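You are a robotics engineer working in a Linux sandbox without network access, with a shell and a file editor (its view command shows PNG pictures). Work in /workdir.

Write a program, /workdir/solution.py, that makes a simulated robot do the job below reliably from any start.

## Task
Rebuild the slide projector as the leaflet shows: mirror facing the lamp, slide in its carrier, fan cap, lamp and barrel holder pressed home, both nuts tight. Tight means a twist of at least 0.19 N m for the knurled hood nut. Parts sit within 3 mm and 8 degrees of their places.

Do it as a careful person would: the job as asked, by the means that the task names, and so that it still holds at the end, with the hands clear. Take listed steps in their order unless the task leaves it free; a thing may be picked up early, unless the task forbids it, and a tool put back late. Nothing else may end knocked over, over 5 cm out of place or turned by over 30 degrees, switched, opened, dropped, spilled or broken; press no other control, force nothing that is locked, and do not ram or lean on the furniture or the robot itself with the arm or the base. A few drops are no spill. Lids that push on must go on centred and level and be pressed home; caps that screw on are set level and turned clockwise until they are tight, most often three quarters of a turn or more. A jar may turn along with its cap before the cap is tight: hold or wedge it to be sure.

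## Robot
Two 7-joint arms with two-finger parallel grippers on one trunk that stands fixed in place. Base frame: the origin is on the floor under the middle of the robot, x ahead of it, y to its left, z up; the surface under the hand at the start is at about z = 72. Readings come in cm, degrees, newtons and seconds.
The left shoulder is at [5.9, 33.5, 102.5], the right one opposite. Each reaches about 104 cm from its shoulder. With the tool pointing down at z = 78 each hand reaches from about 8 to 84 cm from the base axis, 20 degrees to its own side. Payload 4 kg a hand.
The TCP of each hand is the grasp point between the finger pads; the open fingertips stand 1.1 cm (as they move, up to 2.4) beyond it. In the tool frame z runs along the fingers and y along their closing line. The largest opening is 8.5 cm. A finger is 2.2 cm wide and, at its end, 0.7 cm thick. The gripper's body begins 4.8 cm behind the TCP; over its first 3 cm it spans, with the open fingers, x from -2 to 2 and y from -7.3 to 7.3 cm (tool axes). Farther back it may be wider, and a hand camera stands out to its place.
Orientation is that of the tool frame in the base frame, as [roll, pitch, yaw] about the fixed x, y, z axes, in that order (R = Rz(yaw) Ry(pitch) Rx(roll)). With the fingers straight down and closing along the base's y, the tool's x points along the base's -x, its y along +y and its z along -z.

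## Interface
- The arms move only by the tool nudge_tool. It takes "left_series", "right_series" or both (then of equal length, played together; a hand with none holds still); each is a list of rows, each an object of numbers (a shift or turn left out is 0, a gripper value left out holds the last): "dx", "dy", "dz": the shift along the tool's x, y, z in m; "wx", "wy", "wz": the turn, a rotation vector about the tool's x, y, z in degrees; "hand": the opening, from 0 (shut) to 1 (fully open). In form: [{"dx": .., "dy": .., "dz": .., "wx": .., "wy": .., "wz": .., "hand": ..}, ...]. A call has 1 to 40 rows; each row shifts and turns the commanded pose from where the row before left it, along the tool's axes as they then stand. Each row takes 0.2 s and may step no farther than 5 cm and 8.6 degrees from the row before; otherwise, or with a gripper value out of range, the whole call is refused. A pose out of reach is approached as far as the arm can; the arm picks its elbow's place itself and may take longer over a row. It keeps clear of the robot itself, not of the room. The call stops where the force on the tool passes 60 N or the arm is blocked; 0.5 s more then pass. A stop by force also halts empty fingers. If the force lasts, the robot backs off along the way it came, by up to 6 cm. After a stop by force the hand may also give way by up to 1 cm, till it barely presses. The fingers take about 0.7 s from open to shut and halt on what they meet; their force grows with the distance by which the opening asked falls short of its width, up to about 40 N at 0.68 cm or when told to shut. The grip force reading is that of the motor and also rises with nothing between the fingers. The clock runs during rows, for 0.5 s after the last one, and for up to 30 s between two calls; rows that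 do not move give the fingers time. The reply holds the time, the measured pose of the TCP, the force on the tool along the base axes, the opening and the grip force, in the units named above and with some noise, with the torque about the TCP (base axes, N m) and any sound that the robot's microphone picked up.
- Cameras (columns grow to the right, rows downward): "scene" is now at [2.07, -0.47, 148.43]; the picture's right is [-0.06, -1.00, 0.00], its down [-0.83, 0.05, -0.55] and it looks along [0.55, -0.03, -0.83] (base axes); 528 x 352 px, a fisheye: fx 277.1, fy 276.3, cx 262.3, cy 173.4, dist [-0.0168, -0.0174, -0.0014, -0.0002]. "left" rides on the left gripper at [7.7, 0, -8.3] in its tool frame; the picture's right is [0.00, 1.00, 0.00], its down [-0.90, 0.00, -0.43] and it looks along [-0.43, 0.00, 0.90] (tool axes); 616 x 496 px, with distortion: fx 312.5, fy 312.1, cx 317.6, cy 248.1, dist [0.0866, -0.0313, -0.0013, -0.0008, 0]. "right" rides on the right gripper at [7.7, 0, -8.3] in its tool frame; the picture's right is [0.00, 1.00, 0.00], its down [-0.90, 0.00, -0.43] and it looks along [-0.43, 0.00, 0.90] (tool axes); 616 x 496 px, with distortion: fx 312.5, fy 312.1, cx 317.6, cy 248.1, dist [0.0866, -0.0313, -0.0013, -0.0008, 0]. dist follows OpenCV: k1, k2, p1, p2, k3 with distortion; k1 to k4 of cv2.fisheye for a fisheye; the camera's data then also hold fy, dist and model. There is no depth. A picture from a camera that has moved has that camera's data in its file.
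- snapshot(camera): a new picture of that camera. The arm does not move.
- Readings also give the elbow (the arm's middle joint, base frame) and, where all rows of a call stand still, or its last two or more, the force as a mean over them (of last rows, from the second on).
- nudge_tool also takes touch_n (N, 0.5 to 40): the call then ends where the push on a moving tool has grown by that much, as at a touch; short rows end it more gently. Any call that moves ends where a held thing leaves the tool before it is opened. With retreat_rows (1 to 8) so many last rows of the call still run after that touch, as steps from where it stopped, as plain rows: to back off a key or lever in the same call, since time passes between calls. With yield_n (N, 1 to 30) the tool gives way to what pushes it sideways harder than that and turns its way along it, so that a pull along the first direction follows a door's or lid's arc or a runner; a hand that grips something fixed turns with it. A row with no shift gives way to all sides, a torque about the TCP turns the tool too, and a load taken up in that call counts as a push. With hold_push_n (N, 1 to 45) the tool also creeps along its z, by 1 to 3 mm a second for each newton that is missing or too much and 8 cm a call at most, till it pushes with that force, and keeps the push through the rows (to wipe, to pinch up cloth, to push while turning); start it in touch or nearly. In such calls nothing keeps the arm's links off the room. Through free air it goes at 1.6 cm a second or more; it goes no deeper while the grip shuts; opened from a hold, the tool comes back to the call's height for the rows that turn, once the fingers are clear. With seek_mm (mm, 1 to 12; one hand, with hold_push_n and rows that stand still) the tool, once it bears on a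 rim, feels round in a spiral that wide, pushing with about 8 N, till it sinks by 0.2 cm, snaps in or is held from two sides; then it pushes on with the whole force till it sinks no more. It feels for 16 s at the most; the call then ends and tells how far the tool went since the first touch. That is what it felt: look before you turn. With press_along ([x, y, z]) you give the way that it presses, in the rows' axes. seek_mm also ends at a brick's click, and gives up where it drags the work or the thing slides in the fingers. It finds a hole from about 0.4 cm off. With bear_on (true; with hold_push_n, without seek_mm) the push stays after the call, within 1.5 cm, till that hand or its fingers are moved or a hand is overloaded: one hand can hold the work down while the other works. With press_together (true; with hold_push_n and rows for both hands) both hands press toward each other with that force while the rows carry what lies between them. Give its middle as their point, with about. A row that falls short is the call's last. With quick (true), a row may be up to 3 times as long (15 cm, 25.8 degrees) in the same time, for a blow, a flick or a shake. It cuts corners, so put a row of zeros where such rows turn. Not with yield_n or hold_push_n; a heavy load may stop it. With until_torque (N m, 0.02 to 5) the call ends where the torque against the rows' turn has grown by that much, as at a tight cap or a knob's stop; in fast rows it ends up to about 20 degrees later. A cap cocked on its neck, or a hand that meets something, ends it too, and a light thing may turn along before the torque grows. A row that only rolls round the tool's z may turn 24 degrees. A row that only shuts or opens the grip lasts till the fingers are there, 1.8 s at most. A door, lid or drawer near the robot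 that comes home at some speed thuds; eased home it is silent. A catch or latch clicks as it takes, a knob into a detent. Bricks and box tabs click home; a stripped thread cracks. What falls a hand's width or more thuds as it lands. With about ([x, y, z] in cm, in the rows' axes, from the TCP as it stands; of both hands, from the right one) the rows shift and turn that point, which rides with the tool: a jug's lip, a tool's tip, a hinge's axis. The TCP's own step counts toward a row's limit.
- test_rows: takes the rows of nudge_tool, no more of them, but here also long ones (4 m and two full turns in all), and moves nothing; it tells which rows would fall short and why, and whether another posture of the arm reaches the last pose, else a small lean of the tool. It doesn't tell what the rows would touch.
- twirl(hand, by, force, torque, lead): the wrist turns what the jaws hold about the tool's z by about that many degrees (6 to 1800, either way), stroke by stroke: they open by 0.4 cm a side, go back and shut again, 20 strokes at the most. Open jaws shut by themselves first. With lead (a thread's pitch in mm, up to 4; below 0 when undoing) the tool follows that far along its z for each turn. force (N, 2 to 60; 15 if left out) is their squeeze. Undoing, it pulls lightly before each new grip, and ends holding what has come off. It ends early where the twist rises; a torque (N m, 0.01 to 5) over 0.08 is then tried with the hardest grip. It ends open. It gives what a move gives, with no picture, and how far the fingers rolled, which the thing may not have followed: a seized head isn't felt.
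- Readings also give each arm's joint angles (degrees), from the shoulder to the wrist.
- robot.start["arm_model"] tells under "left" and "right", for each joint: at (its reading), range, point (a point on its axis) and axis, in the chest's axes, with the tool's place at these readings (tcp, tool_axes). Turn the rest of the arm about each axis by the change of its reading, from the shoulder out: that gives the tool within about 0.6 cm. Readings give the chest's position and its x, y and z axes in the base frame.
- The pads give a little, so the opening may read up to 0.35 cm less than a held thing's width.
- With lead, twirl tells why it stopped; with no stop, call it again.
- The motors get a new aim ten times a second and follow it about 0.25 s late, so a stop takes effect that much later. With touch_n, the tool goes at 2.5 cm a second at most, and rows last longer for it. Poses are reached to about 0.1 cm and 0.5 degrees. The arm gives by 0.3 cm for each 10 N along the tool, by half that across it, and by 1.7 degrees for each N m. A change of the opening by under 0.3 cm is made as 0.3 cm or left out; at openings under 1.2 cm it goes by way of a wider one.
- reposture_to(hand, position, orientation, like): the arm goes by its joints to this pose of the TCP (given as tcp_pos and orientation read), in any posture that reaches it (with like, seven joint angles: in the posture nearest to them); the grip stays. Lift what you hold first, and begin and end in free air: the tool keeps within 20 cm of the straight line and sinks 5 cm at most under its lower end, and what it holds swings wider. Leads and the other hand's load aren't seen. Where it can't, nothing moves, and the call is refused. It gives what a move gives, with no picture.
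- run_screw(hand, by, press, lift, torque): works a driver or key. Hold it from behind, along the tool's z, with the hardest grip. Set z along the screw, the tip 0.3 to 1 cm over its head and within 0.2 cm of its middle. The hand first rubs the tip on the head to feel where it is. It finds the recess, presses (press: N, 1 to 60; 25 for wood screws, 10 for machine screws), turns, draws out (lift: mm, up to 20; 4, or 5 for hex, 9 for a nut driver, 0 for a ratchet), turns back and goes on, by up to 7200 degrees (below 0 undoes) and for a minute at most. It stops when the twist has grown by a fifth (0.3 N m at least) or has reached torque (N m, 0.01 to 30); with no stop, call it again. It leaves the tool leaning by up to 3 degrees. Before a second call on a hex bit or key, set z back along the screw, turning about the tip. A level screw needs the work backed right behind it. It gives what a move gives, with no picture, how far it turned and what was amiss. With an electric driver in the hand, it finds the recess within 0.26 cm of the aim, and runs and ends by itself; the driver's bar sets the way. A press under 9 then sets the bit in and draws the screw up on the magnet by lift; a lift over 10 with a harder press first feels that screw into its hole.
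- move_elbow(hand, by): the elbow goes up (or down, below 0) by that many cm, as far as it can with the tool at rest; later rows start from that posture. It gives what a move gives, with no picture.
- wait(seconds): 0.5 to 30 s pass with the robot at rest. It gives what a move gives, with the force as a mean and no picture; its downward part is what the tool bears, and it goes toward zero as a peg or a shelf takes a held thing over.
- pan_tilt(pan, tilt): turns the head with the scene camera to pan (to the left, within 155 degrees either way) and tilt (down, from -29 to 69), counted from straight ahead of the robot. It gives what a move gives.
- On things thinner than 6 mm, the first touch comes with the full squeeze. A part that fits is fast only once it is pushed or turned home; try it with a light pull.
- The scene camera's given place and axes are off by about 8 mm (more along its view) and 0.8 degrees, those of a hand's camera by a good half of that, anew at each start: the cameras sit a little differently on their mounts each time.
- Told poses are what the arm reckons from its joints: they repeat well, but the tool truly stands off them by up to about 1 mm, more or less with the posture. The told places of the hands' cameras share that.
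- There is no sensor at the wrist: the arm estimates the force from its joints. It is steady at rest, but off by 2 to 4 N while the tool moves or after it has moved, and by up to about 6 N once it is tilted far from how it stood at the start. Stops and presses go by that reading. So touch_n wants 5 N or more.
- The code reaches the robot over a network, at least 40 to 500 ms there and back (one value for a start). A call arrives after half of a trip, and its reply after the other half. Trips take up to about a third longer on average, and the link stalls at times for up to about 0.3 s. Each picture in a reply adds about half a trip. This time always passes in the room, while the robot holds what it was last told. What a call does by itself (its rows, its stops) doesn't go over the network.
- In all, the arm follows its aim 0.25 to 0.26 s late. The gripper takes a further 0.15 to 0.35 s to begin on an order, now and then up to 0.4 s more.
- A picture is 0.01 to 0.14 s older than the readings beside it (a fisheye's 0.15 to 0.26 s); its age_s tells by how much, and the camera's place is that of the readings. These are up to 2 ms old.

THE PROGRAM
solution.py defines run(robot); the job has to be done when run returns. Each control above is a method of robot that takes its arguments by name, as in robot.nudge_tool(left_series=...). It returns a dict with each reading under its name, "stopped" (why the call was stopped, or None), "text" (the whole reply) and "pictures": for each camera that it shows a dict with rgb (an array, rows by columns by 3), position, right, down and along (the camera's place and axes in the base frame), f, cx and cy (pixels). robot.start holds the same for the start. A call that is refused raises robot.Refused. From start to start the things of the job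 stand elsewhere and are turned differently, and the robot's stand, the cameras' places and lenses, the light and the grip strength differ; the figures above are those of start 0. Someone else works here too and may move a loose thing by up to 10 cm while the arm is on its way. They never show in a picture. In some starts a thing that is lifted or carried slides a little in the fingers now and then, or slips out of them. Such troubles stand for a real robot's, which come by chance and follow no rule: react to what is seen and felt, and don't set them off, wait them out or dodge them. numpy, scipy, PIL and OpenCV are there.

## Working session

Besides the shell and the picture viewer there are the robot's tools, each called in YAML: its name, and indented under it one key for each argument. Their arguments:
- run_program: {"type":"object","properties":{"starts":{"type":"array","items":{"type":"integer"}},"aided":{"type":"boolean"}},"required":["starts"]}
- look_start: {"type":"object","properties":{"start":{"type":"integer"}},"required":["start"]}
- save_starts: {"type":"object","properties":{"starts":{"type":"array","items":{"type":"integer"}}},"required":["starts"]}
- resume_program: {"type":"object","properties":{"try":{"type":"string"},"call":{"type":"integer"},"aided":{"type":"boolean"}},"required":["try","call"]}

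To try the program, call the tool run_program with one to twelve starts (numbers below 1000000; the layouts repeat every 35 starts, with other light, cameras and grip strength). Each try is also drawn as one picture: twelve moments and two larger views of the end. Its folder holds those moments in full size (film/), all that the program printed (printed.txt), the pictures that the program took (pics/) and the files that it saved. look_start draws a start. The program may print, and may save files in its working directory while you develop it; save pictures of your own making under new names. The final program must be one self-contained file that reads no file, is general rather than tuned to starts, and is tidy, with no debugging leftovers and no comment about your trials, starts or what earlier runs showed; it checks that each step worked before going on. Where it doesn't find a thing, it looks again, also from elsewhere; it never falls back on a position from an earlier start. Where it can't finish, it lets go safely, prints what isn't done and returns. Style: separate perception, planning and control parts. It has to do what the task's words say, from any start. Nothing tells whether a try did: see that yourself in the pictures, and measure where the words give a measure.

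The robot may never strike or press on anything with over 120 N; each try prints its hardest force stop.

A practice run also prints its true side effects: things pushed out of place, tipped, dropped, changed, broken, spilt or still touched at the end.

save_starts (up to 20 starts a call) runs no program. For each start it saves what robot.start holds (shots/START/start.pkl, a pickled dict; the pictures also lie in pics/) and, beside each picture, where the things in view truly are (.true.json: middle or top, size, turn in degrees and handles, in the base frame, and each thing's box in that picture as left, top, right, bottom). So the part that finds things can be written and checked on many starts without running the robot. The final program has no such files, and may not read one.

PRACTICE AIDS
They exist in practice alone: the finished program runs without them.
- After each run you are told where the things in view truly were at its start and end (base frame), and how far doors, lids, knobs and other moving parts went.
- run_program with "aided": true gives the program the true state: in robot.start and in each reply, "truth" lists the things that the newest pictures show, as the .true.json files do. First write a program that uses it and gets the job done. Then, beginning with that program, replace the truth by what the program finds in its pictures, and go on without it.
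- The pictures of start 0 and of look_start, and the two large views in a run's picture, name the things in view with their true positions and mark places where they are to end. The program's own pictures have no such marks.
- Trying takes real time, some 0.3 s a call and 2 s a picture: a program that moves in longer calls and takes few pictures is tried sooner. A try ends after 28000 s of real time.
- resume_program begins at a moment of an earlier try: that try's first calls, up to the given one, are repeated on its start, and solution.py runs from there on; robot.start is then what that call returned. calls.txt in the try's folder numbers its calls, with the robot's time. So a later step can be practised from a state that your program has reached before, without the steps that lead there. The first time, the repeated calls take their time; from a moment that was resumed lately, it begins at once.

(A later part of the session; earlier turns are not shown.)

```bash
cd /workdir; cat src/30_edges.py src/35_colours.py
```

```text
# ======================================================================================
# Perception: views and the fitting of a shape's edges to them
# ======================================================================================

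CAMERA_IN_TOOL = shift(7.7, 0, -8.35) @ turn(Y, -25.5) @ turn(Z, 90)


class Camera:
    """A hand camera and what has been learnt about its mount and its colours."""

    def __init__(self):
        self.mount = CAMERA_IN_TOOL.copy()
        self.table_rgb = None


class View:
    """One picture of a hand camera, with the tool's pose and opening when it was taken."""

    def __init__(self, picture, camera, tool, gap):
        self.camera, self.tool, self.gap, self.rgb = camera, tool, gap, picture["rgb"]
        self.load = []      # what the hand holds, as screens
        self.soft = cv2.GaussianBlur(np.float32(self.rgb), (0, 0), 0.9)
        self.focal = np.array([picture["f"], picture.get("fy", picture["f"])])
        self.centre = np.array([picture["cx"], picture["cy"]])
        self.distortion = np.array(picture["dist"], float)
        self.size = np.array(self.rgb.shape[1::-1])
        self.tone = cv2.GaussianBlur(np.sqrt(self.rgb.astype(np.float32) + 6) * 16, (0, 0), 0.6)

    @property
    def pose(self):
        return self.tool @ self.camera.mount

    @property
    def eye(self):
        return self.pose[:3, 3]

    @property
    def fingers(self):
        """The hand as something that hides other things."""
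        return gripper(self.gap, with_camera=False), self.tool, 0.06

    def from_tool(self):
        """The same view with the tool's frame for the world's."""
        view = copy(self)
        view.tool = np.eye(4)
        return view

    def project(self, points):
        """Pixels of points; those far outside the field of view get (-100, -100)."""
        local = apply(inverse(self.pose), points)
        x, y = np.moveaxis(local[..., :2] / np.maximum(local[..., 2:], 1e-3), -1, 0)
        k1, k2, p1, p2, k3 = self.distortion
        r2 = np.minimum(x * x + y * y, 2.5)
        gain = 1 + r2 * (k1 + r2 * (k2 + r2 * k3))
        bent = np.stack([x * gain + 2 * p1 * x * y + p2 * (r2 + 2 * x * x),
                         y * gain + 2 * p2 * x * y + p1 * (r2 + 2 * y * y)], -1)
        return np.where(r2[..., None] < 2.5, bent * self.focal + self.centre, -100.0)

    def rays(self, pixels):
        matrix = np.array([[self.focal[0], 0, self.centre[0]], [0, self.focal[1], self.centre[1]], [0, 0, 1]])
        flat = cv2.undistortPoints(np.asarray(pixels, float).reshape(-1, 1, 2), matrix, self.distortion)[:, 0]
        return unit(np.c_[flat, np.ones(len(flat))] @ self.pose[:3, :3].T)

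    def on_level(self, pixels, z):
        """Where the rays through these pixels meet the level z."""
        rays = self.rays(pixels)
        return self.eye + rays * (z - self.eye[2]) / np.minimum(rays[:, 2:], -1e-3)

    def inside(self, pixels, border=3):
        return ((pixels >= border) & (pixels < self.size - border)).all(-1)

    def in_sight(self, points, screens):
        seen = self.inside(self.project(points))
        seen[seen] = ~hidden(self.eye, points[seen], screens)
        return seen


def hidden(eye, points, screens):
    """Whether any of the (shape, pose, margin) stands between the eye and each point."""
    covered = np.zeros(len(points), bool)
    for shape, pose, margin in screens:
        index = np.flatnonzero(~covered)
        start, ends = apply(inverse(pose), eye), apply(inverse(pose), points[index])
        run = ends - start
        nearest = np.clip(run @ (shape.middle - start) / (run * run).sum(1), 0, 1)
        near = np.linalg.norm(start + nearest[:, None] * run - shape.middle, axis=1) < shape.radius + 0.3
        if near.any():
            covered[index[near]] = shape.hides(start, ends[near], margin)
    return covered


def sample(image, pixels):
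    """An image's values at a (rows, columns, 2) array of pixel positions."""
    pixels = pixels.astype(np.float32)
    return cv2.remap(image, pixels[..., 0], pixels[..., 1], cv2.INTER_LINEAR, borderMode=cv2.BORDER_REPLICATE)


class Contour:
    """Those edge samples of a posed shape that one view can show."""

    def __init__(self, view, shape, pose, others):
        points, tangents, left, right, lengths, _ = shape.outline
        sight = unit(apply(inverse(pose), view.eye) - points)
        facing_left, facing_right = (left * sight).sum(1), (right * sight).sum(1)
        silhouette = facing_left * facing_right < 0
        crease = ((left * right).sum(1) < 0.8) & (facing_left > 0) & (facing_right > 0)
        foreshortening = np.linalg.norm(np.cross(tangents, sight), axis=1)
        index = np.flatnonzero((silhouette | crease) & (foreshortening > 0.25))
        index = index[view.in_sight(apply(pose, points[index] + 0.03 * sight[index]), [(shape, pose, -0.015)] + others)]
        self.view, self.index = view, index
        self.points, self.tangents, self.silhouette = points[index], tangents[index], silhouette[index]
        ranges = np.linalg.norm(apply(pose, self.points) - view.eye, axis=1)
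        self.lengths = lengths[index] * foreshortening[index] * view.focal[0] / ranges

    def match(self, pose, reach):
        """Search across each edge, reach pixels either way, for the picture's edge.

        Returns the samples, the pixel shift per cm of their movement, the offsets found
        in pixels and how much each of them counts.
        """
        view, points = self.view, apply(pose, self.points)
        pixels = view.project(points)
        motion = np.stack([view.project(points + 0.01 * axis) - pixels for axis in (X, Y, Z)], 1) / 0.01
        along = unit(np.einsum("nd,ndk->nk", self.tangents @ pose[:3, :3].T, motion))
        across = along[:, ::-1] * (1, -1)
        step = max(0.5, reach / 10)
        offsets = np.arange(-int(reach / step) - 2, int(reach / step) + 3) * step
        line = pixels[:, None] + offsets[:, None] * across[:, None]
        profile = sum(sample(view.tone, line + side * along[:, None]) for side in (-1.2, 0, 1.2)) / 3
        slope = np.linalg.norm(profile[:, 2:] - profile[:, :-2], axis=2) / (2 * step) * max(1.0, step)
        before, here, after = slope[:, :-2], slope[:, 1:-1], slope[:, 2:]
        peaks = np.where((here >= before) & (here > after), here, 0)
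        best = (peaks * np.exp(-0.5 * (offsets[2:-2] / (0.6 * reach)) ** 2)).argmax(1)
        rows = np.arange(len(best))
        before, here, after = before[rows, best], here[rows, best], after[rows, best]
        vertex = np.clip(0.5 * (before - after) / np.minimum(before - 2 * here + after, -1e-6), -0.5, 0.5)
        contrast = np.maximum(peaks[rows, best] - 2.5, 0)
        weights = contrast / (contrast + 8) * view.inside(pixels)
        return points, np.einsum("ndk,nk->nd", motion, across), offsets[2:-2][best] + vertex * step, weights


def twist_rows(points, pull, origin):
    """How shifts (cm) and turns (degrees) about origin move the points across their edges."""
    return np.c_[pull, np.radians(np.cross(points - origin, pull))]


def solve_robustly(rows, offsets, weights, prior, prior_offset, reach):
    """The step that best explains the offsets, outliers aside."""
    step, spread = np.zeros(rows.shape[1]), max(0.6, reach / 3)
    for width in (2 * spread, spread, spread):
        trust = weights / (1 + ((offsets - rows @ step) / width) ** 2) ** 2
        information = rows.T @ (rows * trust[:, None]) + prior
        step = np.linalg.solve(information, rows.T @ (trust * offsets) + prior @ prior_offset)
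    return step


FAINT, LIKELY, SURE = 0.15, 0.3, 0.4        # merits: worth a look if there is no better, worth a look, believed


@dataclass
class Fit:
    pose: np.ndarray = None
    support: float = 0.0    # the share of the expected edges that the pictures show
    seen: float = 0.0       # the length of the expected edges, in pixels
    colours: float = 0.0    # how well the pictures' colours agree, from -1 to 1
    footing: float = 1.0    # how well a thing can rest in that pose, from 0 to 1

    @property
    def merit(self):
        return self.support * self.seen / (self.seen + 60) * np.clip(0.5 + self.colours, 0, 1.1) * self.footing

    @property
    def convinces(self):
        """Whether it is good enough by itself; clear edges make up for colours that are lost in the shade."""
        return self.merit > SURE or self.support > 0.68 and self.seen > 300 and self.colours > -0.2 and self.footing > 0.9

    @property
    def confirms(self):
        """Whether it is good enough for a thing that was expected just there."""
        return self.support > 0.43 and self.seen > 60 and self.colours > -0.35


def fit_edges(shape, pose, views, spread, reaches, others=(), expected=None):
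    """Move a shape till its edges lie on those of the views.

    The spread tells how far it may be from the expected pose: six numbers, or rows of six
    for as many ways to be off. The reaches are the search widths in pixels, one for each round.
    """
    to_middle, ways = shift(*shape.middle), np.diag(spread) if np.ndim(spread) == 1 else spread
    centred, prior = pose @ to_middle, np.linalg.inv(ways.T @ ways)
    anchor = centred if expected is None else expected @ to_middle
    outlined, support, seen = None, 0.0, 0.0
    for reach in reaches:
        if outlined is None or np.any(np.greater(apart(outlined, pose), (0.6, 3))):
            contours = [Contour(view, shape, pose, [view.fingers, *view.load, *others]) for view in views]
            contours, outlined = [contour for contour in contours if len(contour.points) > 3], pose
        if not contours:
            return Fit(pose)
        points, pull, offsets, weights = map(np.concatenate, zip(*[contour.match(pose, reach) for contour in contours]))
        lengths = np.concatenate([contour.lengths for contour in contours])
        rows = twist_rows(points, pull, centred[:3, 3])
        step = solve_robustly(rows, offsets, weights * lengths / 4, prior, offset_between(centred, anchor), reach)
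        centred = offset_by(centred, step)
        pose, seen = centred @ inverse(to_middle), lengths.sum()
        support = (lengths * np.minimum(2 * weights, 1) * np.exp(-0.5 * ((offsets - rows @ step) / 0.8) ** 2)).sum() / seen
    return Fit(pose, support, seen)


def find_pads(views):
    """Shift the camera on its mount till the open pads lie where its pictures show them."""
    view = views[0].from_tool()
    tone = np.median([v.tone.mean(2) for v in views], 0).astype(np.float32)
    contour = Contour(view, OPEN_PADS, view.tool, [(OPEN_HAND, view.tool, 0)])
    points, tangents = contour.points[contour.silhouette], contour.tangents[contour.silhouette]
    across = unit(view.project(points + 0.01 * tangents) - view.project(points))[:, ::-1] * (2, -2)
    shifts = np.array(list(product(np.arange(-1.6, 1.61, 0.12), repeat=3)))
    scores = []
    for some in np.array_split(shifts, 10):
        pixels = view.project(points - some[:, None])
        scores.append(np.sqrt(abs(sample(tone, pixels + across) - sample(tone, pixels - across))).mean(1))
    view.camera.mount = shift(*shifts[np.concatenate(scores).argmax()]) @ view.camera.mount
    calibrate(views, None, (6, 5, 4, 3, 2))


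def calibrate(views, base_pose, reaches):
    """Fit one camera's mount to the open pads and, if its pose is given, to the base."""
    camera = views[0].camera
    prior = np.diag(1 / np.square([0.5, 0.5, 0.5, 0.4, 0.4, 0.4, 1, 1, 1, 0.1, 0.1, 3]))
    for reach in reaches:
        blocks = []
        for view in views:
            sights = [(OPEN_PADS, view.tool, [(OPEN_HAND, view.tool, 0)])]
            if base_pose is not None:
                sights.append((BASE.shape, base_pose, [view.fingers]))
            for shape, pose, others in sights:
                contour = Contour(view, shape, pose, others)
                if len(contour.points) > 3:
                    points, pull, offsets, weights = contour.match(pose, reach)
                    by_mount = -twist_rows(apply(inverse(view.tool), points), pull @ view.tool[:3, :3], camera.mount[:3, 3])
                    by_base = twist_rows(points, pull, pose[:3, 3]) * (shape is BASE.shape)
                    blocks.append(np.c_[by_mount, by_base, offsets, weights * contour.lengths / 4])
        table = np.vstack(blocks)
        back = np.r_[offset_between(camera.mount, CAMERA_IN_TOOL), np.zeros(6)]
        step = solve_robustly(table[:, :12], table[:, 12], table[:, 13], prior, back, reach)
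        camera.mount = offset_by(camera.mount, step[:6])
        base_pose = None if base_pose is None else offset_by(base_pose, step[6:])
    return base_pose


# ======================================================================================
# Perception: colours
# ======================================================================================

# Brightness, its spread, red over green and blue over green: logarithms, against the table top.
TINTS = {"table": (-0.03, 0.36, 0.0, 0.0), "wood": (0.25, 0.5, 0.28, -0.3), "brass": (0.3, 0.4, 0.29, -0.7),
         "orange": (0.25, 0.45, 0.68, -0.79), "red": (0.0, 0.45, 1.15, -0.19), "green": (-0.15, 0.45, -0.4, -0.46),
         "teal": (0.0, 0.4, -0.18, -0.05), "blue": (-0.1, 0.5, -0.12, 0.3), "white": (0.68, 0.25, 0.09, -0.09),
         "steel": (0.3, 0.38, 0.1, -0.08), "glass": (0.41, 0.2, 0.09, -0.1), "grey": (-0.5, 0.42, 0.01, 0.05),
         "black": (-0.8, 0.45, 0.06, 0.0), "hole": (-1.5, 0.5, 0.04, 0.02), "chimney": (-0.7, 0.6, 0.02, 0.0)}
LABELS = {colour: k + 1 for k, colour in enumerate(TINTS)}
NEUTRAL = np.array([0.05, -0.02])
STRAY = 25          # the likelihood of a pixel that shows none of these


def tints(rgb, table_rgb):
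    """Brightness and hue; the hue is freed of the warmer light that fills the shade."""
    logs = np.log(rgb / np.float32(table_rgb) + np.float32(0.08))
    brightness = np.maximum(np.maximum(logs[..., 0], logs[..., 1]), logs[..., 2])
    return brightness, logs[..., ::2] - logs[..., 1:2] + (brightness[..., None] - 0.08) * np.float32([0.06, -0.09])


def likelihood(brightness, hue, colour):
    """How well pixels suit a colour; glare and shade mostly change its saturation."""
    level, spread, *centre = TINTS[colour]
    saturation = np.linalg.norm(centre - NEUTRAL)
    along = unit(centre - NEUTRAL + 1e-3)
    widths = (0.03 + 0.25 * saturation, 0.025 + 0.07 * saturation) if colour != "table" else (0.022, 0.017)
    misfit = ((hue - np.float32(centre)) @ np.float32(np.c_[along, along[::-1] * (1, -1)] / widths)) ** 2
    misfit = misfit[..., 0] + misfit[..., 1] + ((brightness - level) / spread) ** 2
    return (1 + misfit / 7) ** -5 / float(spread * widths[0] * widths[1])


def learn_table_colour(views):
    """The commonest hue in the views of one camera is that of the table top."""
    rgb = np.vstack([view.soft[:int(0.6 * view.size[1]):4, ::4].reshape(-1, 3) for view in views])
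    rgb = rgb[(rgb.min(1) > 45) & (rgb.max(1) < 190)]
    hue = np.log(rgb[:, ::2] / rgb[:, 1:2])
    counts, reds, blues = np.histogram2d(*hue.T, bins=80, range=[(-0.4, 0.4)] * 2)
    red, blue = np.unravel_index(cv2.GaussianBlur(counts, (0, 0), 1.2).argmax(), counts.shape)
    near = np.linalg.norm(hue - (reds[red] + 0.005, blues[blue] + 0.005), axis=1) < 0.035
    views[0].camera.table_rgb = np.median(rgb[near], 0)


class Window:
    """A square pinhole cut-out of a view, weighed against what the known things put there."""

    def __init__(self, view, world, without, target, field_of_view, half):
        along = unit(target - view.eye)
        right = unit(np.cross(view.pose[:3, 1], along))
        self.pose = pose_of(view.eye, np.column_stack([right, np.cross(along, right), along]))
        self.half, self.focal = half, half / field_of_view
        columns, rows = np.meshgrid(*[np.arange(-half, half + 1) / self.focal] * 2)
        pixels = view.project(apply(self.pose, np.dstack([columns, rows, np.ones_like(rows)])))
        self.tints = tints(sample(view.soft, pixels), view.camera.table_rgb)

        blind = self.canvas()
        self.paint(blind, gripper(view.gap, with_camera=False).solids, view.tool)
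        for thing in (world.bench, world.leaflet):
            if thing.pose is not None and thing not in without:
                self.paint(blind, thing.kind.shape.solids, thing.pose)
        self.visible = view.inside(pixels) & (cv2.dilate(blind, None) == 0)
        known = self.canvas()
        solids = [(solid, thing.pose) for thing in world.known(without) if self.shows(thing) for solid in thing.kind.shape.solids]
        for solid, pose in sorted(solids, key=lambda entry: apply(entry[1], entry[0].points)[:, 2].max()):
            self.paint(known, [solid], pose, LABELS)
        self.backdrop = likelihood(*self.tints, "table") + sum(
            likelihood(*self.tints, colour) * cv2.dilate(np.uint8(known == label), None)
            for colour, label in LABELS.items() if label in known)
        self.evidence = lru_cache(maxsize=None)(self.weigh)

    def canvas(self, half=None):
        return np.zeros((2 * (half or self.half) + 1,) * 2, np.uint8)

    def shows(self, thing):
        x, y, z = apply(inverse(self.pose), thing.middle)
        return np.hypot(x, y) < 1.42 * z * self.half / self.focal + 1.5 * thing.kind.shape.radius

    def project(self, points):
        """Pixels, counted from the middle of the window."""
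        local = apply(inverse(self.pose), points)
        return local[..., :2] / np.maximum(local[..., 2:], 1) * self.focal

    def paint(self, canvas, solids, pose, labels=None):
        """Fill in the solids, one after the other, cut off 1 cm before the camera."""
        to_camera = inverse(self.pose) @ pose
        for solid in solids:
            points = apply(to_camera, solid.points)
            near = points[:, 2] < 1
            if near.any():
                ahead, run = points[~near, None], points[near] - points[~near, None]
                points = np.vstack([ahead[:, 0], (ahead + run * (1 - ahead[..., 2:]) / run[..., 2:]).reshape(-1, 3)])
            if len(points):
                pixels = np.int32(16 * (points[:, :2] / points[:, 2:] * self.focal + len(canvas) // 2))
                cv2.fillConvexPoly(canvas, cv2.convexHull(pixels), labels.get(solid.colour, 0) if labels else 1, shift=4)

    def weigh(self, colour):
        """From 1, where only this colour explains a pixel, to -1, where only the backdrop does."""
        suits = likelihood(*self.tints, colour)
        return np.float32((suits - self.backdrop) / (suits + self.backdrop + STRAY) * self.visible)

    def stencils(self, shape, pose, half=None):
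        """For each colour of the posed shape, the pixels that show it."""
        heights = (shape.centres @ pose[2, :3]).round(2)
        canvas = self.canvas(half)
        self.paint(canvas, [shape.solids[k] for k in heights.argsort(kind="stable")], pose, LABELS)
        return {colour: np.float32(canvas == label) for colour, label in LABELS.items() if colour in shape.colours}
```

```bash
cd /workdir; cat src/40_search.py src/45_world.py
```

```text
# ======================================================================================
# Perception: the search for things
# ======================================================================================

CELL = 0.5
BENCH_GRID = np.dstack(np.meshgrid(np.arange(20, 106, CELL), np.arange(-72, 72, CELL), indexing="ij"))


def relief(world, without):
    """The height of the table or of the known things on it, over the bench grid."""
    heights = np.full(BENCH_GRID.shape[:2], world.level, np.float32)
    for thing in world.known(without):
        points = apply(thing.pose, thing.kind.shape.cloud)
        cells = np.clip(np.round((points[:, :2] - BENCH_GRID[0, 0]) / CELL).astype(int), 0, np.subtract(heights.shape, 1))
        np.maximum.at(heights, tuple(cells.T), points[:, 2])
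    return cv2.morphologyEx(heights, cv2.MORPH_CLOSE, np.ones((3, 3)))


def likely_places(thing, views, world, count):
    """The points on the relief over which the views show a patch of the thing's colour."""
    kind = thing.kind
    extent = np.ptp(np.vstack([s.points for s in kind.shape.solids if s.colour == kind.mark]), axis=0)
    ground = np.dstack([BENCH_GRID, relief(world, [thing])])
    total, weight = np.zeros((2, *ground.shape[:2]), np.float32)
    for view in views:
        window = Window(view, world, [thing], view.eye + view.pose[:3, 2], 1.0, 170)
        pixels = window.project(ground + Z * min(0.6 * extent.min(), 0.6 * extent[2])) + window.half
        seen = sample(np.float32(window.visible), pixels) * (abs(pixels - window.half).max(-1) < window.half)
        total += seen * sample(np.maximum(window.evidence(kind.mark), 0), pixels)
        weight += seen
    width = 0.35 * np.sort(extent)[1] / CELL
    inner, outer = (cv2.GaussianBlur(total, (0, 0), w) / (cv2.GaussianBlur(weight, (0, 0), w) + 0.5) for w in (width, 2.5 * width))
    patches = inner - 1.3 * outer
    peaks = (patches == cv2.dilate(patches, np.ones((2 * int(2 * width) + 3,) * 2))) & (patches > max(0.005, 0.25 * patches.max()))
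    peaks &= ground[..., 2] < relief(world, [thing, *world.loose()]) + 0.3
    return ground[peaks][np.argsort(-patches[peaks])[:count]]


def best_views(views, point, count):
    """The views that show the point largest, those in which the fingers hide it last."""
    def rank(view):
        around = point + 1.5 * np.vstack([np.eye(3)[:2], -np.eye(3)[:2], Z])
        return view.in_sight(around, [view.fingers]).mean() / np.linalg.norm(view.eye - point)
    ranks = [rank(view) for view in views]
    return [views[k] for k in np.argsort(ranks)[::-1][:count] if ranks[k] > 0]


def upright(down):
    """The least turn that makes this direction point down."""
    axis = np.cross(down, -Z)
    return turn(unit(axis) if np.linalg.norm(axis) > 1e-6 else X, angle_between(down, -Z))


def resting_turns(kind):
    step = np.clip(60 / kind.shape.radius, 4, 15)
    return [turn(Z, yaw) @ upright(down) for down in kind.downs
            for yaw in np.arange(0, 360 / (kind.folds if abs(down[2]) > 0.999 else 1), step)]


def grain(shape):
    """The size of a pixel, in cm, that is fine enough for judging this shape by its colours."""
    return min(shape.radius / 16, 0.2 + shape.radius / 50)


def windows_on(thing, middle, views, world, margin):
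    size = grain(thing.kind.shape)
    half = int(1.2 * (thing.kind.shape.radius + margin) / size)
    return [Window(view, world, [thing], middle, half * size / np.linalg.norm(view.eye - middle), half) for view in views]


def slide_stencils(thing, place, turns, views, world):
    """For each turn the resting pose near a place whose colours suit the views best; the best first."""
    shape = thing.kind.shape
    margin, half = min(0.6 * shape.radius + 0.8, 7), int(1.2 * shape.radius / grain(shape))
    middle = place + Z * shape.half_size.min()
    windows = windows_on(thing, middle, views, world, margin)
    across = np.arange(-margin, margin, grain(shape))
    shifts = np.array(list(product(across, across, np.arange(-1.2, 1.21, 0.4)))).reshape(-1, 7, 3)
    pixels = [window.project(middle + shifts) + window.half - half for window in windows]
    worth = {colour: np.clip(np.mean(shape.skin[2] == colour), 0.01, 1) ** -0.5 for colour in shape.colours}
    found = []
    for rotation in turns:
        pose = pose_of(middle, rotation[:3, :3]) @ shift(*-shape.middle)
        rise = Z * (place[2] - apply(pose, shape.corners)[:, 2].min())
        score = 0
        for window, at in zip(windows, pixels):
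            matches = sum(worth[colour] * cv2.matchTemplate(window.evidence(colour), stencil, cv2.TM_CCORR)
                          for colour, stencil in window.stencils(shape, pose, half).items())
            score = score + sample(matches, at + window.project(middle + rise))
        score = score * (1 - 0.12 * abs(shifts[..., 2]))
        found.append((score.max(), shift(*shifts.reshape(-1, 3)[score.argmax()] + rise) @ pose))
    return [pose for score, pose in sorted(found, key=lambda entry: -entry[0]) if score > 0]


def shortlist(poses, count):
    """The first few poses, and the first for each side that may be down."""
    sides = [tuple(pose[2, :3].round(1) + 0.0) for pose in poses]
    return [pose for k, pose in enumerate(poses) if k < count or sides[k] not in sides[:k]]


def coarse_poses(thing, place, turns, views, world, count):
    """Slide the stencils twice, since their perspective is right only near where they start."""
    poses = slide_stencils(thing, place, turns, views, world)
    if poses:
        place = np.r_[apply(poses[0], thing.kind.shape.middle)[:2], place[2]]
        poses = slide_stencils(thing, place, shortlist(poses, 4 * count), views, world)
    return shortlist(poses, count)


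def colour_agreement(thing, pose, views, world):
    """The mean evidence for the thing's colours where the pose puts them."""
    total = area = 0.0
    for window in windows_on(thing, apply(pose, thing.kind.shape.middle), views, world, 0):
        for colour, stencil in window.stencils(thing.kind.shape, pose).items():
            total, area = total + (stencil * window.evidence(colour)).sum(), area + (stencil * window.visible).sum()
    return total / (area + 10)


def footing(thing, pose, world):
    """Near 1 where the thing stands on the table or a fixture and reaches into nothing, else less."""
    points = apply(pose, thing.kind.shape.cloud)
    gaps = {other: other.kind.shape.gap_to(apply(inverse(other.pose), points), 3) for other in world.known([thing])}
    afloat = min([points[:, 2].min() - world.level] + [gaps[other] for other in world.known([thing, *world.loose()])])
    return 1 / (1 + (max(abs(afloat), -min(gaps.values(), default=0)) / 0.9) ** 4)


def refine(thing, pose, views, world, spread=None):
    """Fit the edges from a rough pose, and weigh the colours and the footing there."""
    if not views:
        return Fit(pose)
    tilt = min(12, 40 / thing.kind.shape.radius ** 1.5)
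    pixel = min(np.linalg.norm(view.eye - pose[:3, 3]) / view.focal[0] for view in views)
    reaches = np.geomspace(np.clip(0.6 / pixel, 6, 10), 2, 6)
    fit = fit_edges(thing.kind.shape, pose, views, spread or (1, 1, 0.5, tilt, tilt, 10), reaches, world.screens([thing]))
    fit.colours = colour_agreement(thing, fit.pose, views, world)
    if thing in world.loose():
        fit.footing = footing(thing, fit.pose, world)
    return fit


def best_of(fits):
    return max(fits, key=lambda fit: fit.merit, default=Fit())


def fit_near(thing, place, views, world):
    """The best fit of the thing as it rests near a place."""
    views = best_views(views, place + Z, 3)
    poses = coarse_poses(thing, place, resting_turns(thing.kind), views, world, 5) if views else []
    return best_of(refine(thing, pose, views, world) for pose in poses)


def fit_leaning(thing, place, views, world):
    """The best fit of the thing near a place in any attitude, as when it leans on something."""
    turns = Rotation.random(600 // min(thing.kind.folds, 4), 0).as_matrix()
    poses = slide_stencils(thing, place, [pose_of(rotation=rotation) for rotation in turns], views, world)
    return best_of(refine(thing, pose, views, world) for pose in poses[:80])


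def measure(thing, views, world):
    """The best fit of a thing in close views of the place where it is believed to be."""
    fit = refine(thing, thing.pose, views, world)
    if thing.carrier is None:
        foot = np.r_[thing.middle[:2], apply(thing.pose, thing.kind.shape.corners)[:, 2].min()]
        fit = best_of([fit, fit_near(thing, foot, views, world)])
        if thing in world.parts and not fit.convinces and fit.colours > 0:
            fit = best_of([fit, fit_leaning(thing, np.r_[apply(fit.pose, thing.kind.shape.middle)[:2], foot[2]], views, world)])
    return fit


def follow(fixture, views, world, play):
    """Fit the base or the rack, which may have crept by about play; tells whether it still seems to be there."""
    spread = (play, play, 0.04, 0.03, 0.03, 2 * play)
    fit = fit_edges(fixture.kind.shape, fixture.pose, views, spread, (6, 4, 3, 2, 2), world.screens([fixture]))
    if fit.support > 0.35:
        world.move(fixture, fit.pose)
    fixture.doubted = fit.support <= 0.35 and fit.seen > 300
    return not fixture.doubted


def search(thing, views, world, refuted=()):
    """The best fit of the thing anywhere in the views but at the refuted places."""
    places = [place for place in likely_places(thing, views, world, 4 + len(refuted))
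              if all(np.linalg.norm(place[:2] - other[:2]) > 2.5 for other in refuted)]
    fits = [fit_near(thing, place, views, world) for place in places[:4]]
    return best_of(fits)


def search_rack(plate, views, world):
    """The plate's fit in the rack, when the free slots are shared out among all the missing plates."""
    missing = [part for part in world.parts if part.kind in PLATES and part.pose is None]
    fits = [[Fit() for _ in RACK_SLOTS] for _ in missing]
    for (row, part), (column, (slot, half)) in product(enumerate(missing), enumerate(RACK_SLOTS)):
        pose = world.rack.pose @ slot
        if part.kind.shape.half_size[0] < half and all(apart(pose, thing.pose)[0] > 1 for thing in world.known()):
            fits[row][column] = refine(part, pose, best_views(views, pose[:3, 3], 3), world, (0.2, 0.2, 0.1, 1, 2, 2))
    _, columns = linear_sum_assignment([[fit.merit for fit in row] for row in fits], maximize=True)
    return fits[missing.index(plate)][columns[missing.index(plate)]]


def disc_contrast(thing, face, radii, view, world):
    """How much a disc on a face, whose z is its normal, stands out from its rim; None if that is hidden."""
    circle = rotations(Z, np.arange(0, 360, 10)) @ X
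    rings = apply(face, np.multiply.outer(radii, circle))
    seen = np.all([view.in_sight(ring, [view.fingers, *world.screens([thing])]) for ring in rings], 0)
    if seen.sum() < 6 or unit(view.eye - face[:3, 3]) @ face[:3, 2] < 0.25:
        return None
    disc, rim = np.log(sample(view.soft, view.project(rings[:, seen])) + 8)
    return np.median(abs(disc - rim).max(-1))


def is_reversed(part, views, world):
    """Whether the mirror's pane or the cap's hole is on the other side than its pose says."""
    if part.kind is MIRROR:
        faces, radii, usual = [turn(Y, 90 * side) @ shift(z=0.32) for side in (1, -1)], (1.6, 2.2), 0.2
    elif part.kind is CAP:
        faces, radii, usual = [turn(X, 180), shift(z=1.18)], (0.1, 0.55), 0.4
    else:
        return False
    votes = 0.0
    for (face, side), view in product(zip(faces, (1, -1)), views):
        contrast = disc_contrast(part, part.pose @ face, radii, view, world)
        votes += 0 if contrast is None else side * (contrast - usual)
    return votes < 0


def reverse(part, world):
    """Note that the part is the other way round; the plates in the rack all face the same way."""
    middle = shift(*part.kind.shape.middle)
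    flip = middle @ turn(X, 180) @ inverse(middle) if part.kind is CAP else turn(Z, 180)
    for thing in world.known():
        if thing is part or thing.carrier is part.carrier is world.rack:
            thing.pose = thing.pose @ flip


def settled(kind, pose):
    """The pose without the slight tilt by which it may differ from one of rest."""
    down = -pose[2, :3]
    rests = [np.r_[np.hypot(*d[:2]) * unit(down[:2]), d[2]] for d in kind.downs] if kind.rolls else [*np.eye(3), *-np.eye(3)]
    rest = min(rests, key=lambda d: angle_between(d, down))
    if angle_between(rest, down) > 3 + 6 / kind.shape.radius:
        return pose
    middle = shift(*apply(pose, kind.shape.middle))
    return middle @ upright(pose[:3, :3] @ rest) @ inverse(middle) @ pose


def fit_in_hand(part, hold, view, world):
    """The part's pose in the tool's frame; it may have slid between the pads, most likely downward, or swung."""
    shape, up = part.kind.shape, view.tool[2, :3] * (1, 0, 1)
    pinch, middle = shift(z=fingertip(view.gap) - 0.8), apply(hold, shape.middle)
    swing = np.r_[np.cross(np.radians(Y), middle - pinch[:3, 3]), Y]

    def fit_from(drop, pitch):
        start = shift(*-drop * up) @ pinch @ turn(Y, pitch) @ inverse(pinch) @ hold
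        ways = np.vstack([np.diag((0.3, 0.04, 0.3, 0.3, 0.2, 0.3)), 4 * np.sign(pitch) * swing])
        fit = fit_edges(shape, start, [view.from_tool()], ways, (8, 6, 4, 3, 2, 2))
        fit.colours = colour_agreement(part, view.tool @ fit.pose, [view], world)
        return fit.merit - 0.08 * apart(hold, fit.pose)[0] - 0.12 * (pitch != 0), fit

    fits = [fit_from(drop, 0) for drop in (0, 0.35, 0.7)]
    if max(fit.support for _, fit in fits) < 0.55:
        fits += [fit_from(drop, pitch) for drop, pitch in product((-0.5, 0, 0.5, 1.1), (0, -7, 7, -16, 16))]
    _, fit = max(fits, key=lambda entry: entry[0])

    # One view tells distance poorly: a part that only looks a little nearer or farther has not moved.
    sight, move = unit(middle - view.camera.mount[:3, 3]), apply(fit.pose, shape.middle) - middle
    farther = move @ sight
    if abs(np.cross(move, sight)[1]) < 0.12 and abs(farther) < 0.5:
        fit.pose = shift(*-farther * sight) @ fit.pose
    return fit


def turn_to_pins(lamp, views, world):
    """The lamp's pose, turned about its axis to where the views show its pins."""
    scores = []
    for angle in range(0, 180, 2):
        pose, score = lamp.pose @ turn(Z, angle), 0.0
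        screens = [(LAMP_BODY, pose, 0.02), *world.screens([lamp])]
        for view in views:
            fit = fit_edges(LAMP_PINS, pose, [view], (0.07, 0.07, 0.07, 0.01, 0.01, 0.01), (3, 2), screens)
            score += fit.support * fit.seen / (fit.seen + 15)
        scores.append(score)
    return lamp.pose @ turn(Z, 2 * gaussian_filter1d(scores, 1.5, mode="wrap").argmax())


def find_leaflet(views, world):
    """The leaflet stands behind the base; it only matters as something to keep clear of."""
    pose = world.base.pose @ shift(3, 32)
    near = best_views(views, apply(pose, (0, -10, 2)), 4)
    turns = [turn(Z, yaw) @ pose for yaw in range(-6, 7, 2)]
    pose = (coarse_poses(world.leaflet, pose[:3, 3], turns, near, world, 2) + [pose])[0]
    pose[2, 3] = world.level
    return fit_edges(LEAFLET.shape, pose, near, (2, 2, 0.01, 0.01, 0.01, 2), (12, 9, 6, 4)).pose


# ======================================================================================
# Perception: what is believed about the bench
# ======================================================================================

@dataclass(eq=False)
class Thing:
    """One thing on the bench; it has no pose while it is unseen or in a hand."""
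    kind: Kind
    pose: np.ndarray = None
    carrier: object = None      # the base or the rack, if it sits in one of them
    fast: bool = False          # it has been pressed home or screwed tight
    doubted: bool = False       # the latest look did not show it at its pose

    @property
    def middle(self):
        return apply(self.pose, self.kind.shape.middle)


class World:
    def __init__(self):
        self.level = 72.0
        self.bench, self.leaflet, self.base, self.board, self.rack = map(Thing, (BENCH, LEAFLET, BASE, BOARD, RACK))
        self.parts = [Thing(kind) for kind in (HOOD, *PLATES, WHEEL, CARRIER, HOLDER, LAMP, BARREL, CAP, NUT, NUT)]
        self.balked = []        # the tool's poses at setbacks; others are preferred from then on

    def known(self, without=()):
        return [thing for thing in (self.leaflet, self.base, self.board, self.rack, *self.parts)
                if thing.pose is not None and thing not in without]

    def loose(self):
        return [part for part in self.parts if part.carrier is None]

    def neighbours(self, part, reach):
        """The other loose parts within reach of this one, the nearest first."""
        points = apply(part.pose, part.kind.shape.cloud)
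        gaps = {other: other.kind.shape.gap_to(apply(inverse(other.pose), points), reach)
                for other in self.known([part]) if other in self.loose()}
        return sorted((other for other in gaps if gaps[other] < reach), key=gaps.get)

    def screens(self, without=()):
        """The known things, as they hide others."""
        return [(thing.kind.shape, thing.pose, -0.03) for thing in self.known(without)]

    def move(self, thing, pose):
        """Note a thing's new pose, and that of the parts that sit in it."""
        for part in self.known():
            if part.carrier is thing:
                part.pose = pose @ inverse(thing.pose) @ part.pose
        thing.pose = pose
```

```bash
cd /workdir; cat src/75_rig.py src/80_hands.py
```

```text
# ======================================================================================
# Control: moving about and looking
# ======================================================================================

SURVEY = [(40, 37, 80), (70, 37, 97), (70, 12, 97), (40, 12, 80)]       # x, y outward and dip of the views
SECOND_SURVEY = [(42, 5, 70), (66, 3, 85), (80, 12, 105), (78, 32, 100), (58, 42, 75), (42, 26, 90)]


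class Rig:
    """Both arms, one at work and one parked, and what their cameras have found."""

    def __init__(self, robot):
        self.arms = [Arm(robot, "left"), Arm(robot, "right")]
        self.world = World()

    def use(self, arm):
        for other in self.arms:
            if other is not arm:
                self.park(other)
        arm.parked = False
        return arm

    def park(self, arm):
        if not arm.parked:
            self.travel(arm, shift(36, arm.outward * 50, 102) @ turn(X, 180))
            arm.parked = True

    def arm_for(self, point):
        """The arm on that side; near the middle, the one that is at work."""
        return self.use(max(self.arms, key=lambda arm: arm.outward * point[1] - 14 * arm.parked))

    def travel(self, arm, pose):
        joints, costs = arm.kinematics.solve(pose)
        way = plan_way(arm.kinematics, Obstacles(self.world), arm.body, (arm.pose, arm.joints), (pose, joints[0]))
        if way is None or not np.isfinite(costs[0]):
            raise Setback("there is no clear way")
        for stop in way:
            if not arm.go(*stop) and (arm.stopped or apart(arm.pose, stop[0])[0] > 1):
                raise Setback(f"the {arm.side} arm stopped on its way")

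    def survey(self, arm, stations):
        views = []
        self.use(arm)
        for x, y, dip in stations:
            try:
                self.travel(arm, viewing_pose((x, arm.outward * y, self.world.level), 38, 180, dip))
                views.append(arm.look())
            except Setback as setback:
                print(f"One view is left out: {setback}.")
        return views

    def look_at(self, arm, thing, count, distance=None):
        """Close views of a thing from different sides, as far as there is room for them."""
        views = []
        if arm.gap < FULL_GAP - 0.2:
            arm.set_gap(FULL_GAP)
        for _ in range(count):
            pose = plan_look(arm, self.world, thing, views, distance or 17 + 0.7 * thing.kind.shape.radius)
            if pose is not None:
                self.travel(arm, pose)
                views.append(arm.look())
        return views

    def get_bearings(self):
        """Look over the bench, calibrate both cameras on the base and find all the things; tells that it is done."""
        world, views = self.world, []
        for stations in (SURVEY, SECOND_SURVEY):
            for arm in self.arms:
                own = self.survey(arm, stations)
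                learn_table_colour(own)
                find_pads(own)
                views += own
            fit = search(world.base, views, world)
            if fit.merit > SURE:
                break
        else:
            raise Setback("the projector base is not to be seen")
        world.base.pose = world.bench.pose = fit.pose
        world.leaflet.pose = find_leaflet(views, world)
        self.spot(world.parts[0], views)
        for arm in self.arms[::-1]:
            world.base.pose = calibrate(self.look_at(self.use(arm), world.base, 3, 26), world.base.pose, (6, 4, 3, 2, 2))
        world.level = world.base.pose[2, 3]
        world.base.pose = world.bench.pose = settled(BASE, world.base.pose)
        for thing in (world.board, world.rack, *world.parts):
            self.spot(thing, views)
        return True

    def spot(self, thing, views, refuted=(), least=FAINT):
        """Search the views for a thing and note where it seems to be."""
        world = self.world
        thing.pose = thing.carrier = None
        if thing.kind in PLATES and world.rack.pose is not None:
            fit = search_rack(thing, views, world)
            if fit.merit > LIKELY or fit.confirms:
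                thing.pose, thing.carrier = fit.pose, world.rack
                return
        fit = search(thing, views, world, refuted)
        thing.pose = fit.pose if fit.merit > least else None

    def locate(self, part):
        """Find a part and measure its pose from nearby."""
        world, refuted, surveys = self.world, [], [SURVEY, SECOND_SURVEY]
        for _ in range(8):
            if part.pose is None and surveys:
                arms, stations = sorted(self.arms, key=lambda arm: arm.parked), surveys.pop(0)
                self.spot(part, [view for arm in arms for view in self.survey(arm, stations)], refuted)
            if part.pose is None:
                continue
            views = self.look_at(self.arm_for(part.middle), part, 2)
            if part.carrier and not follow(part.carrier, views, world, 0.2):
                self.relocate(part.carrier)
                continue
            fit = measure(part, views, world)
            if fit.convinces or part.carrier and fit.confirms:
                return self.take_note(part, fit.pose, views)
            refuted.append(part.middle)
            self.spot(part, views, refuted[:-1], LIKELY)
        raise Setback(f"the {part.kind.name} is not to be found")

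    def take_note(self, part, pose, views):
        """Note a part's pose, which way round it is and what lies close by."""
        world = self.world
        part.pose = settled(part.kind, pose)
        if part.carrier is not world.base and is_reversed(part, views, world):
            reverse(part, world)
        if part.carrier is None:
            if part.kind is LAMP:
                part.pose = turn_to_pins(part, views, world)
            for other in world.neighbours(part, 4):
                fit = measure(other, views, world)
                if fit.convinces:
                    other.pose = fit.pose

    def relocate(self, fixture):
        """Find the base or the rack, after it was moved, as one with the parts that sit in it."""
        seats = {part: inverse(fixture.pose) @ part.pose for part in self.world.known() if part.carrier is fixture}
        solids = [solid for part, seat in seats.items() for solid in moved(seat, part.kind.shape.solids)]
        whole = Thing(Kind(fixture.kind.name, Shape(fixture.kind.shape.solids + solids, 0.3), fixture.kind.mark), fixture.pose)
        pose, fixture.pose = fixture.pose, None
        for part in seats:
            part.pose = None
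        try:
            self.locate(whole)
            pose, fixture.doubted = whole.pose, False
        finally:
            fixture.pose = pose
            for part, seat in seats.items():
                part.pose = pose @ seat


# ======================================================================================
# Control: picking, seating, pressing and screwing
# ======================================================================================

TOUCH, STUCK = 7, 14        # the forces at which a descent and a lift end
EASE = 14                   # the push that eases a part into its guides
SNAP, HOME = 25, 33         # the pushes that take a part home, in the fingers and then under the fingertips
TIGHT, SAFE = 0.28, 0.45    # the twists (N m) to which a nut is run down and then made sure of


def come_down(arm, pose, gently):
    """Sink to a pose, slowly for the last cm that are given; tells if nothing was in the way."""
    if arm.pose[2, 3] > pose[2, 3] + gently + 0.3:
        arm.straight(raised(pose, gently), step=1.5, touch_n=12)
        if arm.stopped:
            return False
    arm.straight(pose, step=0.25, touch_n=TOUCH)
    return not arm.stopped


def rise(arm, height):
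    arm.straight(raised(arm.aim, height), step=1.5)


def push_down(arm, force):
    arm.rows([{}] * 12, None, hold_push_n=force, press_along=(-arm.pose[2, :3]).tolist())


def check_grip(arm):
    if not arm.holding:
        raise Setback(f"the {arm.load.kind.name} is not in the fingers")


def grasp(rig, part, transfer):
    """Come down over the part, after a last look, and shut the fingers on it."""
    arm, world, tool_in_part = rig.use(transfer.arm), rig.world, inverse(transfer.hold)
    rig.travel(arm, raised(transfer.start @ tool_in_part, HOVER))
    fit = refine(part, transfer.start, [arm.look()], world, (0.3, 0.3, 0.08, 1, 1, 3))
    if fit.support < 0.4 or apart(fit.pose, transfer.start)[0] > 0.6:
        raise Setback(f"the {part.kind.name} is no longer where it was")
    tool = settled(part.kind, fit.pose) @ tool_in_part
    arm.set_gap(transfer.width + transfer.play)
    if not come_down(arm, tool, 1.2) and arm.pose[2, 3] > tool[2, 3] + 0.25:
        raise Setback(f"the fingers met something above the {part.kind.name}")
    arm.set_gap(0)
    arm.load, arm.hold, arm.width = part, transfer.hold, transfer.width
    part.pose, part.carrier, part.fast = None, None, False
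    check_grip(arm)


def lift(arm, world):
    """Raise the held part clear of its place; one that is stuck is left there."""
    start, name = arm.aim, arm.load.kind.name
    arm.straight(raised(start, headroom(arm, world, start)), step=1.5, touch_n=STUCK)
    if arm.stopped and arm.holding and arm.pose[2, 3] < start[2, 3] + 2:
        come_down(arm, start, 2)
        let_go(arm)
        raise Setback(f"the {name} is stuck")
    watch_load(arm, world)


def headroom(arm, world, tool):
    """How far above this pose the hand and its load are well clear of everything."""
    obstacles, body = Obstacles(world), arm.body
    return next((h for h in np.arange(4, 14, 0.5) if obstacles.clearance(body, raised(tool, h), 2.5) >= 2.5), 14)


def watch_load(arm, world):
    """Look at the held part and note how it sits in the fingers now."""
    view = arm.look()
    check_grip(arm)
    fit = fit_in_hand(arm.load, arm.hold, view, world)
    if fit.support > 0.35:
        arm.hold = fit.pose
    return view


def sight_base(arm, world, views):
    """Fit the base in the views of the very arm that is about to work on it."""
    for view in views:
        view.load = [(arm.load.kind.shape, view.tool @ arm.hold, 0.05)]
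    if not follow(world.base, views, world, 0.08):
        raise Setback("the base is no longer where it was")


def let_go(arm):
    part, arm.load = arm.load, None
    part.pose = arm.pose @ arm.hold
    arm.set_gap(max(arm.width + RELEASE_PLAY, arm.gap))
    rise(arm, HOVER)


def set_down(rig, arm, goal):
    """Put the held part on the table."""
    rig.travel(arm, raised(goal @ inverse(arm.hold), 4))
    watch_load(arm, rig.world)
    come_down(arm, raised(goal @ inverse(arm.hold), -0.3), 1.1)
    let_go(arm)


def put_aside(rig, part, transfer):
    grasp(rig, part, transfer)
    lift(transfer.arm, rig.world)
    set_down(rig, transfer.arm, transfer.goal)


def make_room(rig, part):
    """Put aside a loose part that crowds this one or, failing that, the part itself."""
    for thing in (*rig.world.neighbours(part, 2.5), part):
        if thing is not part:
            rig.locate(thing)
        transfer = plan_aside(rig.arms, rig.world, thing, cramped=thing is part)
        if transfer is not None:
            return put_aside(rig, thing, transfer)
    raise Setback(f"there is no way to take hold of the {part.kind.name}")


def insert(rig, arm, goal, step):
    """Lower the held part into its seat; where it catches on a rim, lift it and aim a little to one side."""
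    world, part = rig.world, arm.load
    seat = inverse(world.base.pose) @ goal

    def seated_tool(offset=np.zeros(6)):
        return offset_by(world.base.pose @ seat, offset) @ inverse(arm.hold)

    def is_in(tool):
        miss = arm.pose[:3, 3] - tool[:3, 3]
        return miss[2] < step.slack and np.linalg.norm(miss[:2]) < 0.4

    rig.travel(arm, raised(seated_tool(), max(headroom(arm, world, seated_tool()), step.depth + 4)))
    views = [watch_load(arm, world)]
    sight_base(arm, world, views)
    if not arm.straight(raised(seated_tool(), step.depth + 1.2), step=1.5, touch_n=12) and arm.stopped:
        raise Setback(f"the {part.kind.name} met something above its seat")
    sight_base(arm, world, views + [watch_load(arm, world)])
    offsets, trial = trial_offsets(part.kind, arm.pose), 0
    for _ in offsets:
        tool = seated_tool(offsets[trial])
        arm.straight(raised(tool, step.depth + 0.6))
        come_down(arm, raised(tool, -0.3), step.depth + 1)
        if step.finish is not None or not is_in(tool):
            push_down(arm, EASE)
        if is_in(tool):
            if step.finish == "press":
                arm.straight(raised(arm.aim, tool[2, 3] - 0.4 - arm.aim[2, 3]), step=0.1, touch_n=SNAP)
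            return
        rise(arm, tool[2, 3] + step.depth + 0.8 - arm.aim[2, 3])
        hold = arm.hold
        watch_load(arm, world)
        trial = 0 if apart(hold, arm.hold)[0] > 0.2 else trial + 1
    raise Setback(f"the {part.kind.name} does not go in")


def tighten(arm):
    """Run the held nut down and then turn it a little farther; tells whether it came tight."""
    for _ in range(4):
        arm.call("twirl", None, hand=arm.side, by=1080, force=15, torque=TIGHT, lead=1.0)
        if arm.stopped:
            break
    if not any(sign in (arm.stopped or "") for sign in ("twist", "too hard")):
        return False
    arm.call("twirl", None, hand=arm.side, by=60, force=15, torque=SAFE, lead=1.0)
    return True


def clear_hand(rig, arm):
    """After a setback, put a held part aside, or note where a lost one may lie, and lift the hand."""
    world, part = rig.world, arm.load
    world.balked.append(arm.pose)
    if part is not None and not arm.holding:
        pose = arm.pose @ arm.hold
        part.pose, arm.load = lying_at(part.kind, pose, np.r_[apply(pose, part.kind.shape.middle)[:2], world.level]), None
        arm.set_gap(arm.width + RELEASE_PLAY)
    rise(arm, headroom(arm, world, arm.aim))
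    if arm.load is not None:
        try:
            set_down(rig, arm, plan_rest(arm, world))
        except Setback:
            if arm.holding:
                come_down(arm, raised(arm.aim, world.level - apply(arm.aim, arm.body.corners)[:, 2].min()), 3)
            let_go(arm)


def press_home(rig, part, goal):
    """Press on the part's top with the shut fingertips; tells whether that top then is where it belongs."""
    arm, world = rig.arm_for(part.middle), rig.world
    top = apply(goal, (0, 0, part.kind.shape.corners[:, 2].max()))
    obstacles = Obstacles(world, [part])
    poses = np.array([shift(*top) @ turn(Z, yaw) @ turn(X, 180) @ shift(z=-fingertip(0)) for yaw in range(0, 360, 15)])
    tool = handiest(arm, poses, 0, lambda pose: obstacles.clearance(gripper(0), pose, 0.2) >= 0.2)
    if tool is None:
        raise Setback(f"there is no room to press on the {part.kind.name}")
    arm.set_gap(0)
    rig.travel(arm, raised(tool, 4))
    if not come_down(arm, raised(tool, -0.6), 1.8):
        push_down(arm, HOME)
    proud = arm.pose[2, 3] - tool[2, 3]
    rise(arm, HOVER + 2)
    return abs(proud) < 0.22
```

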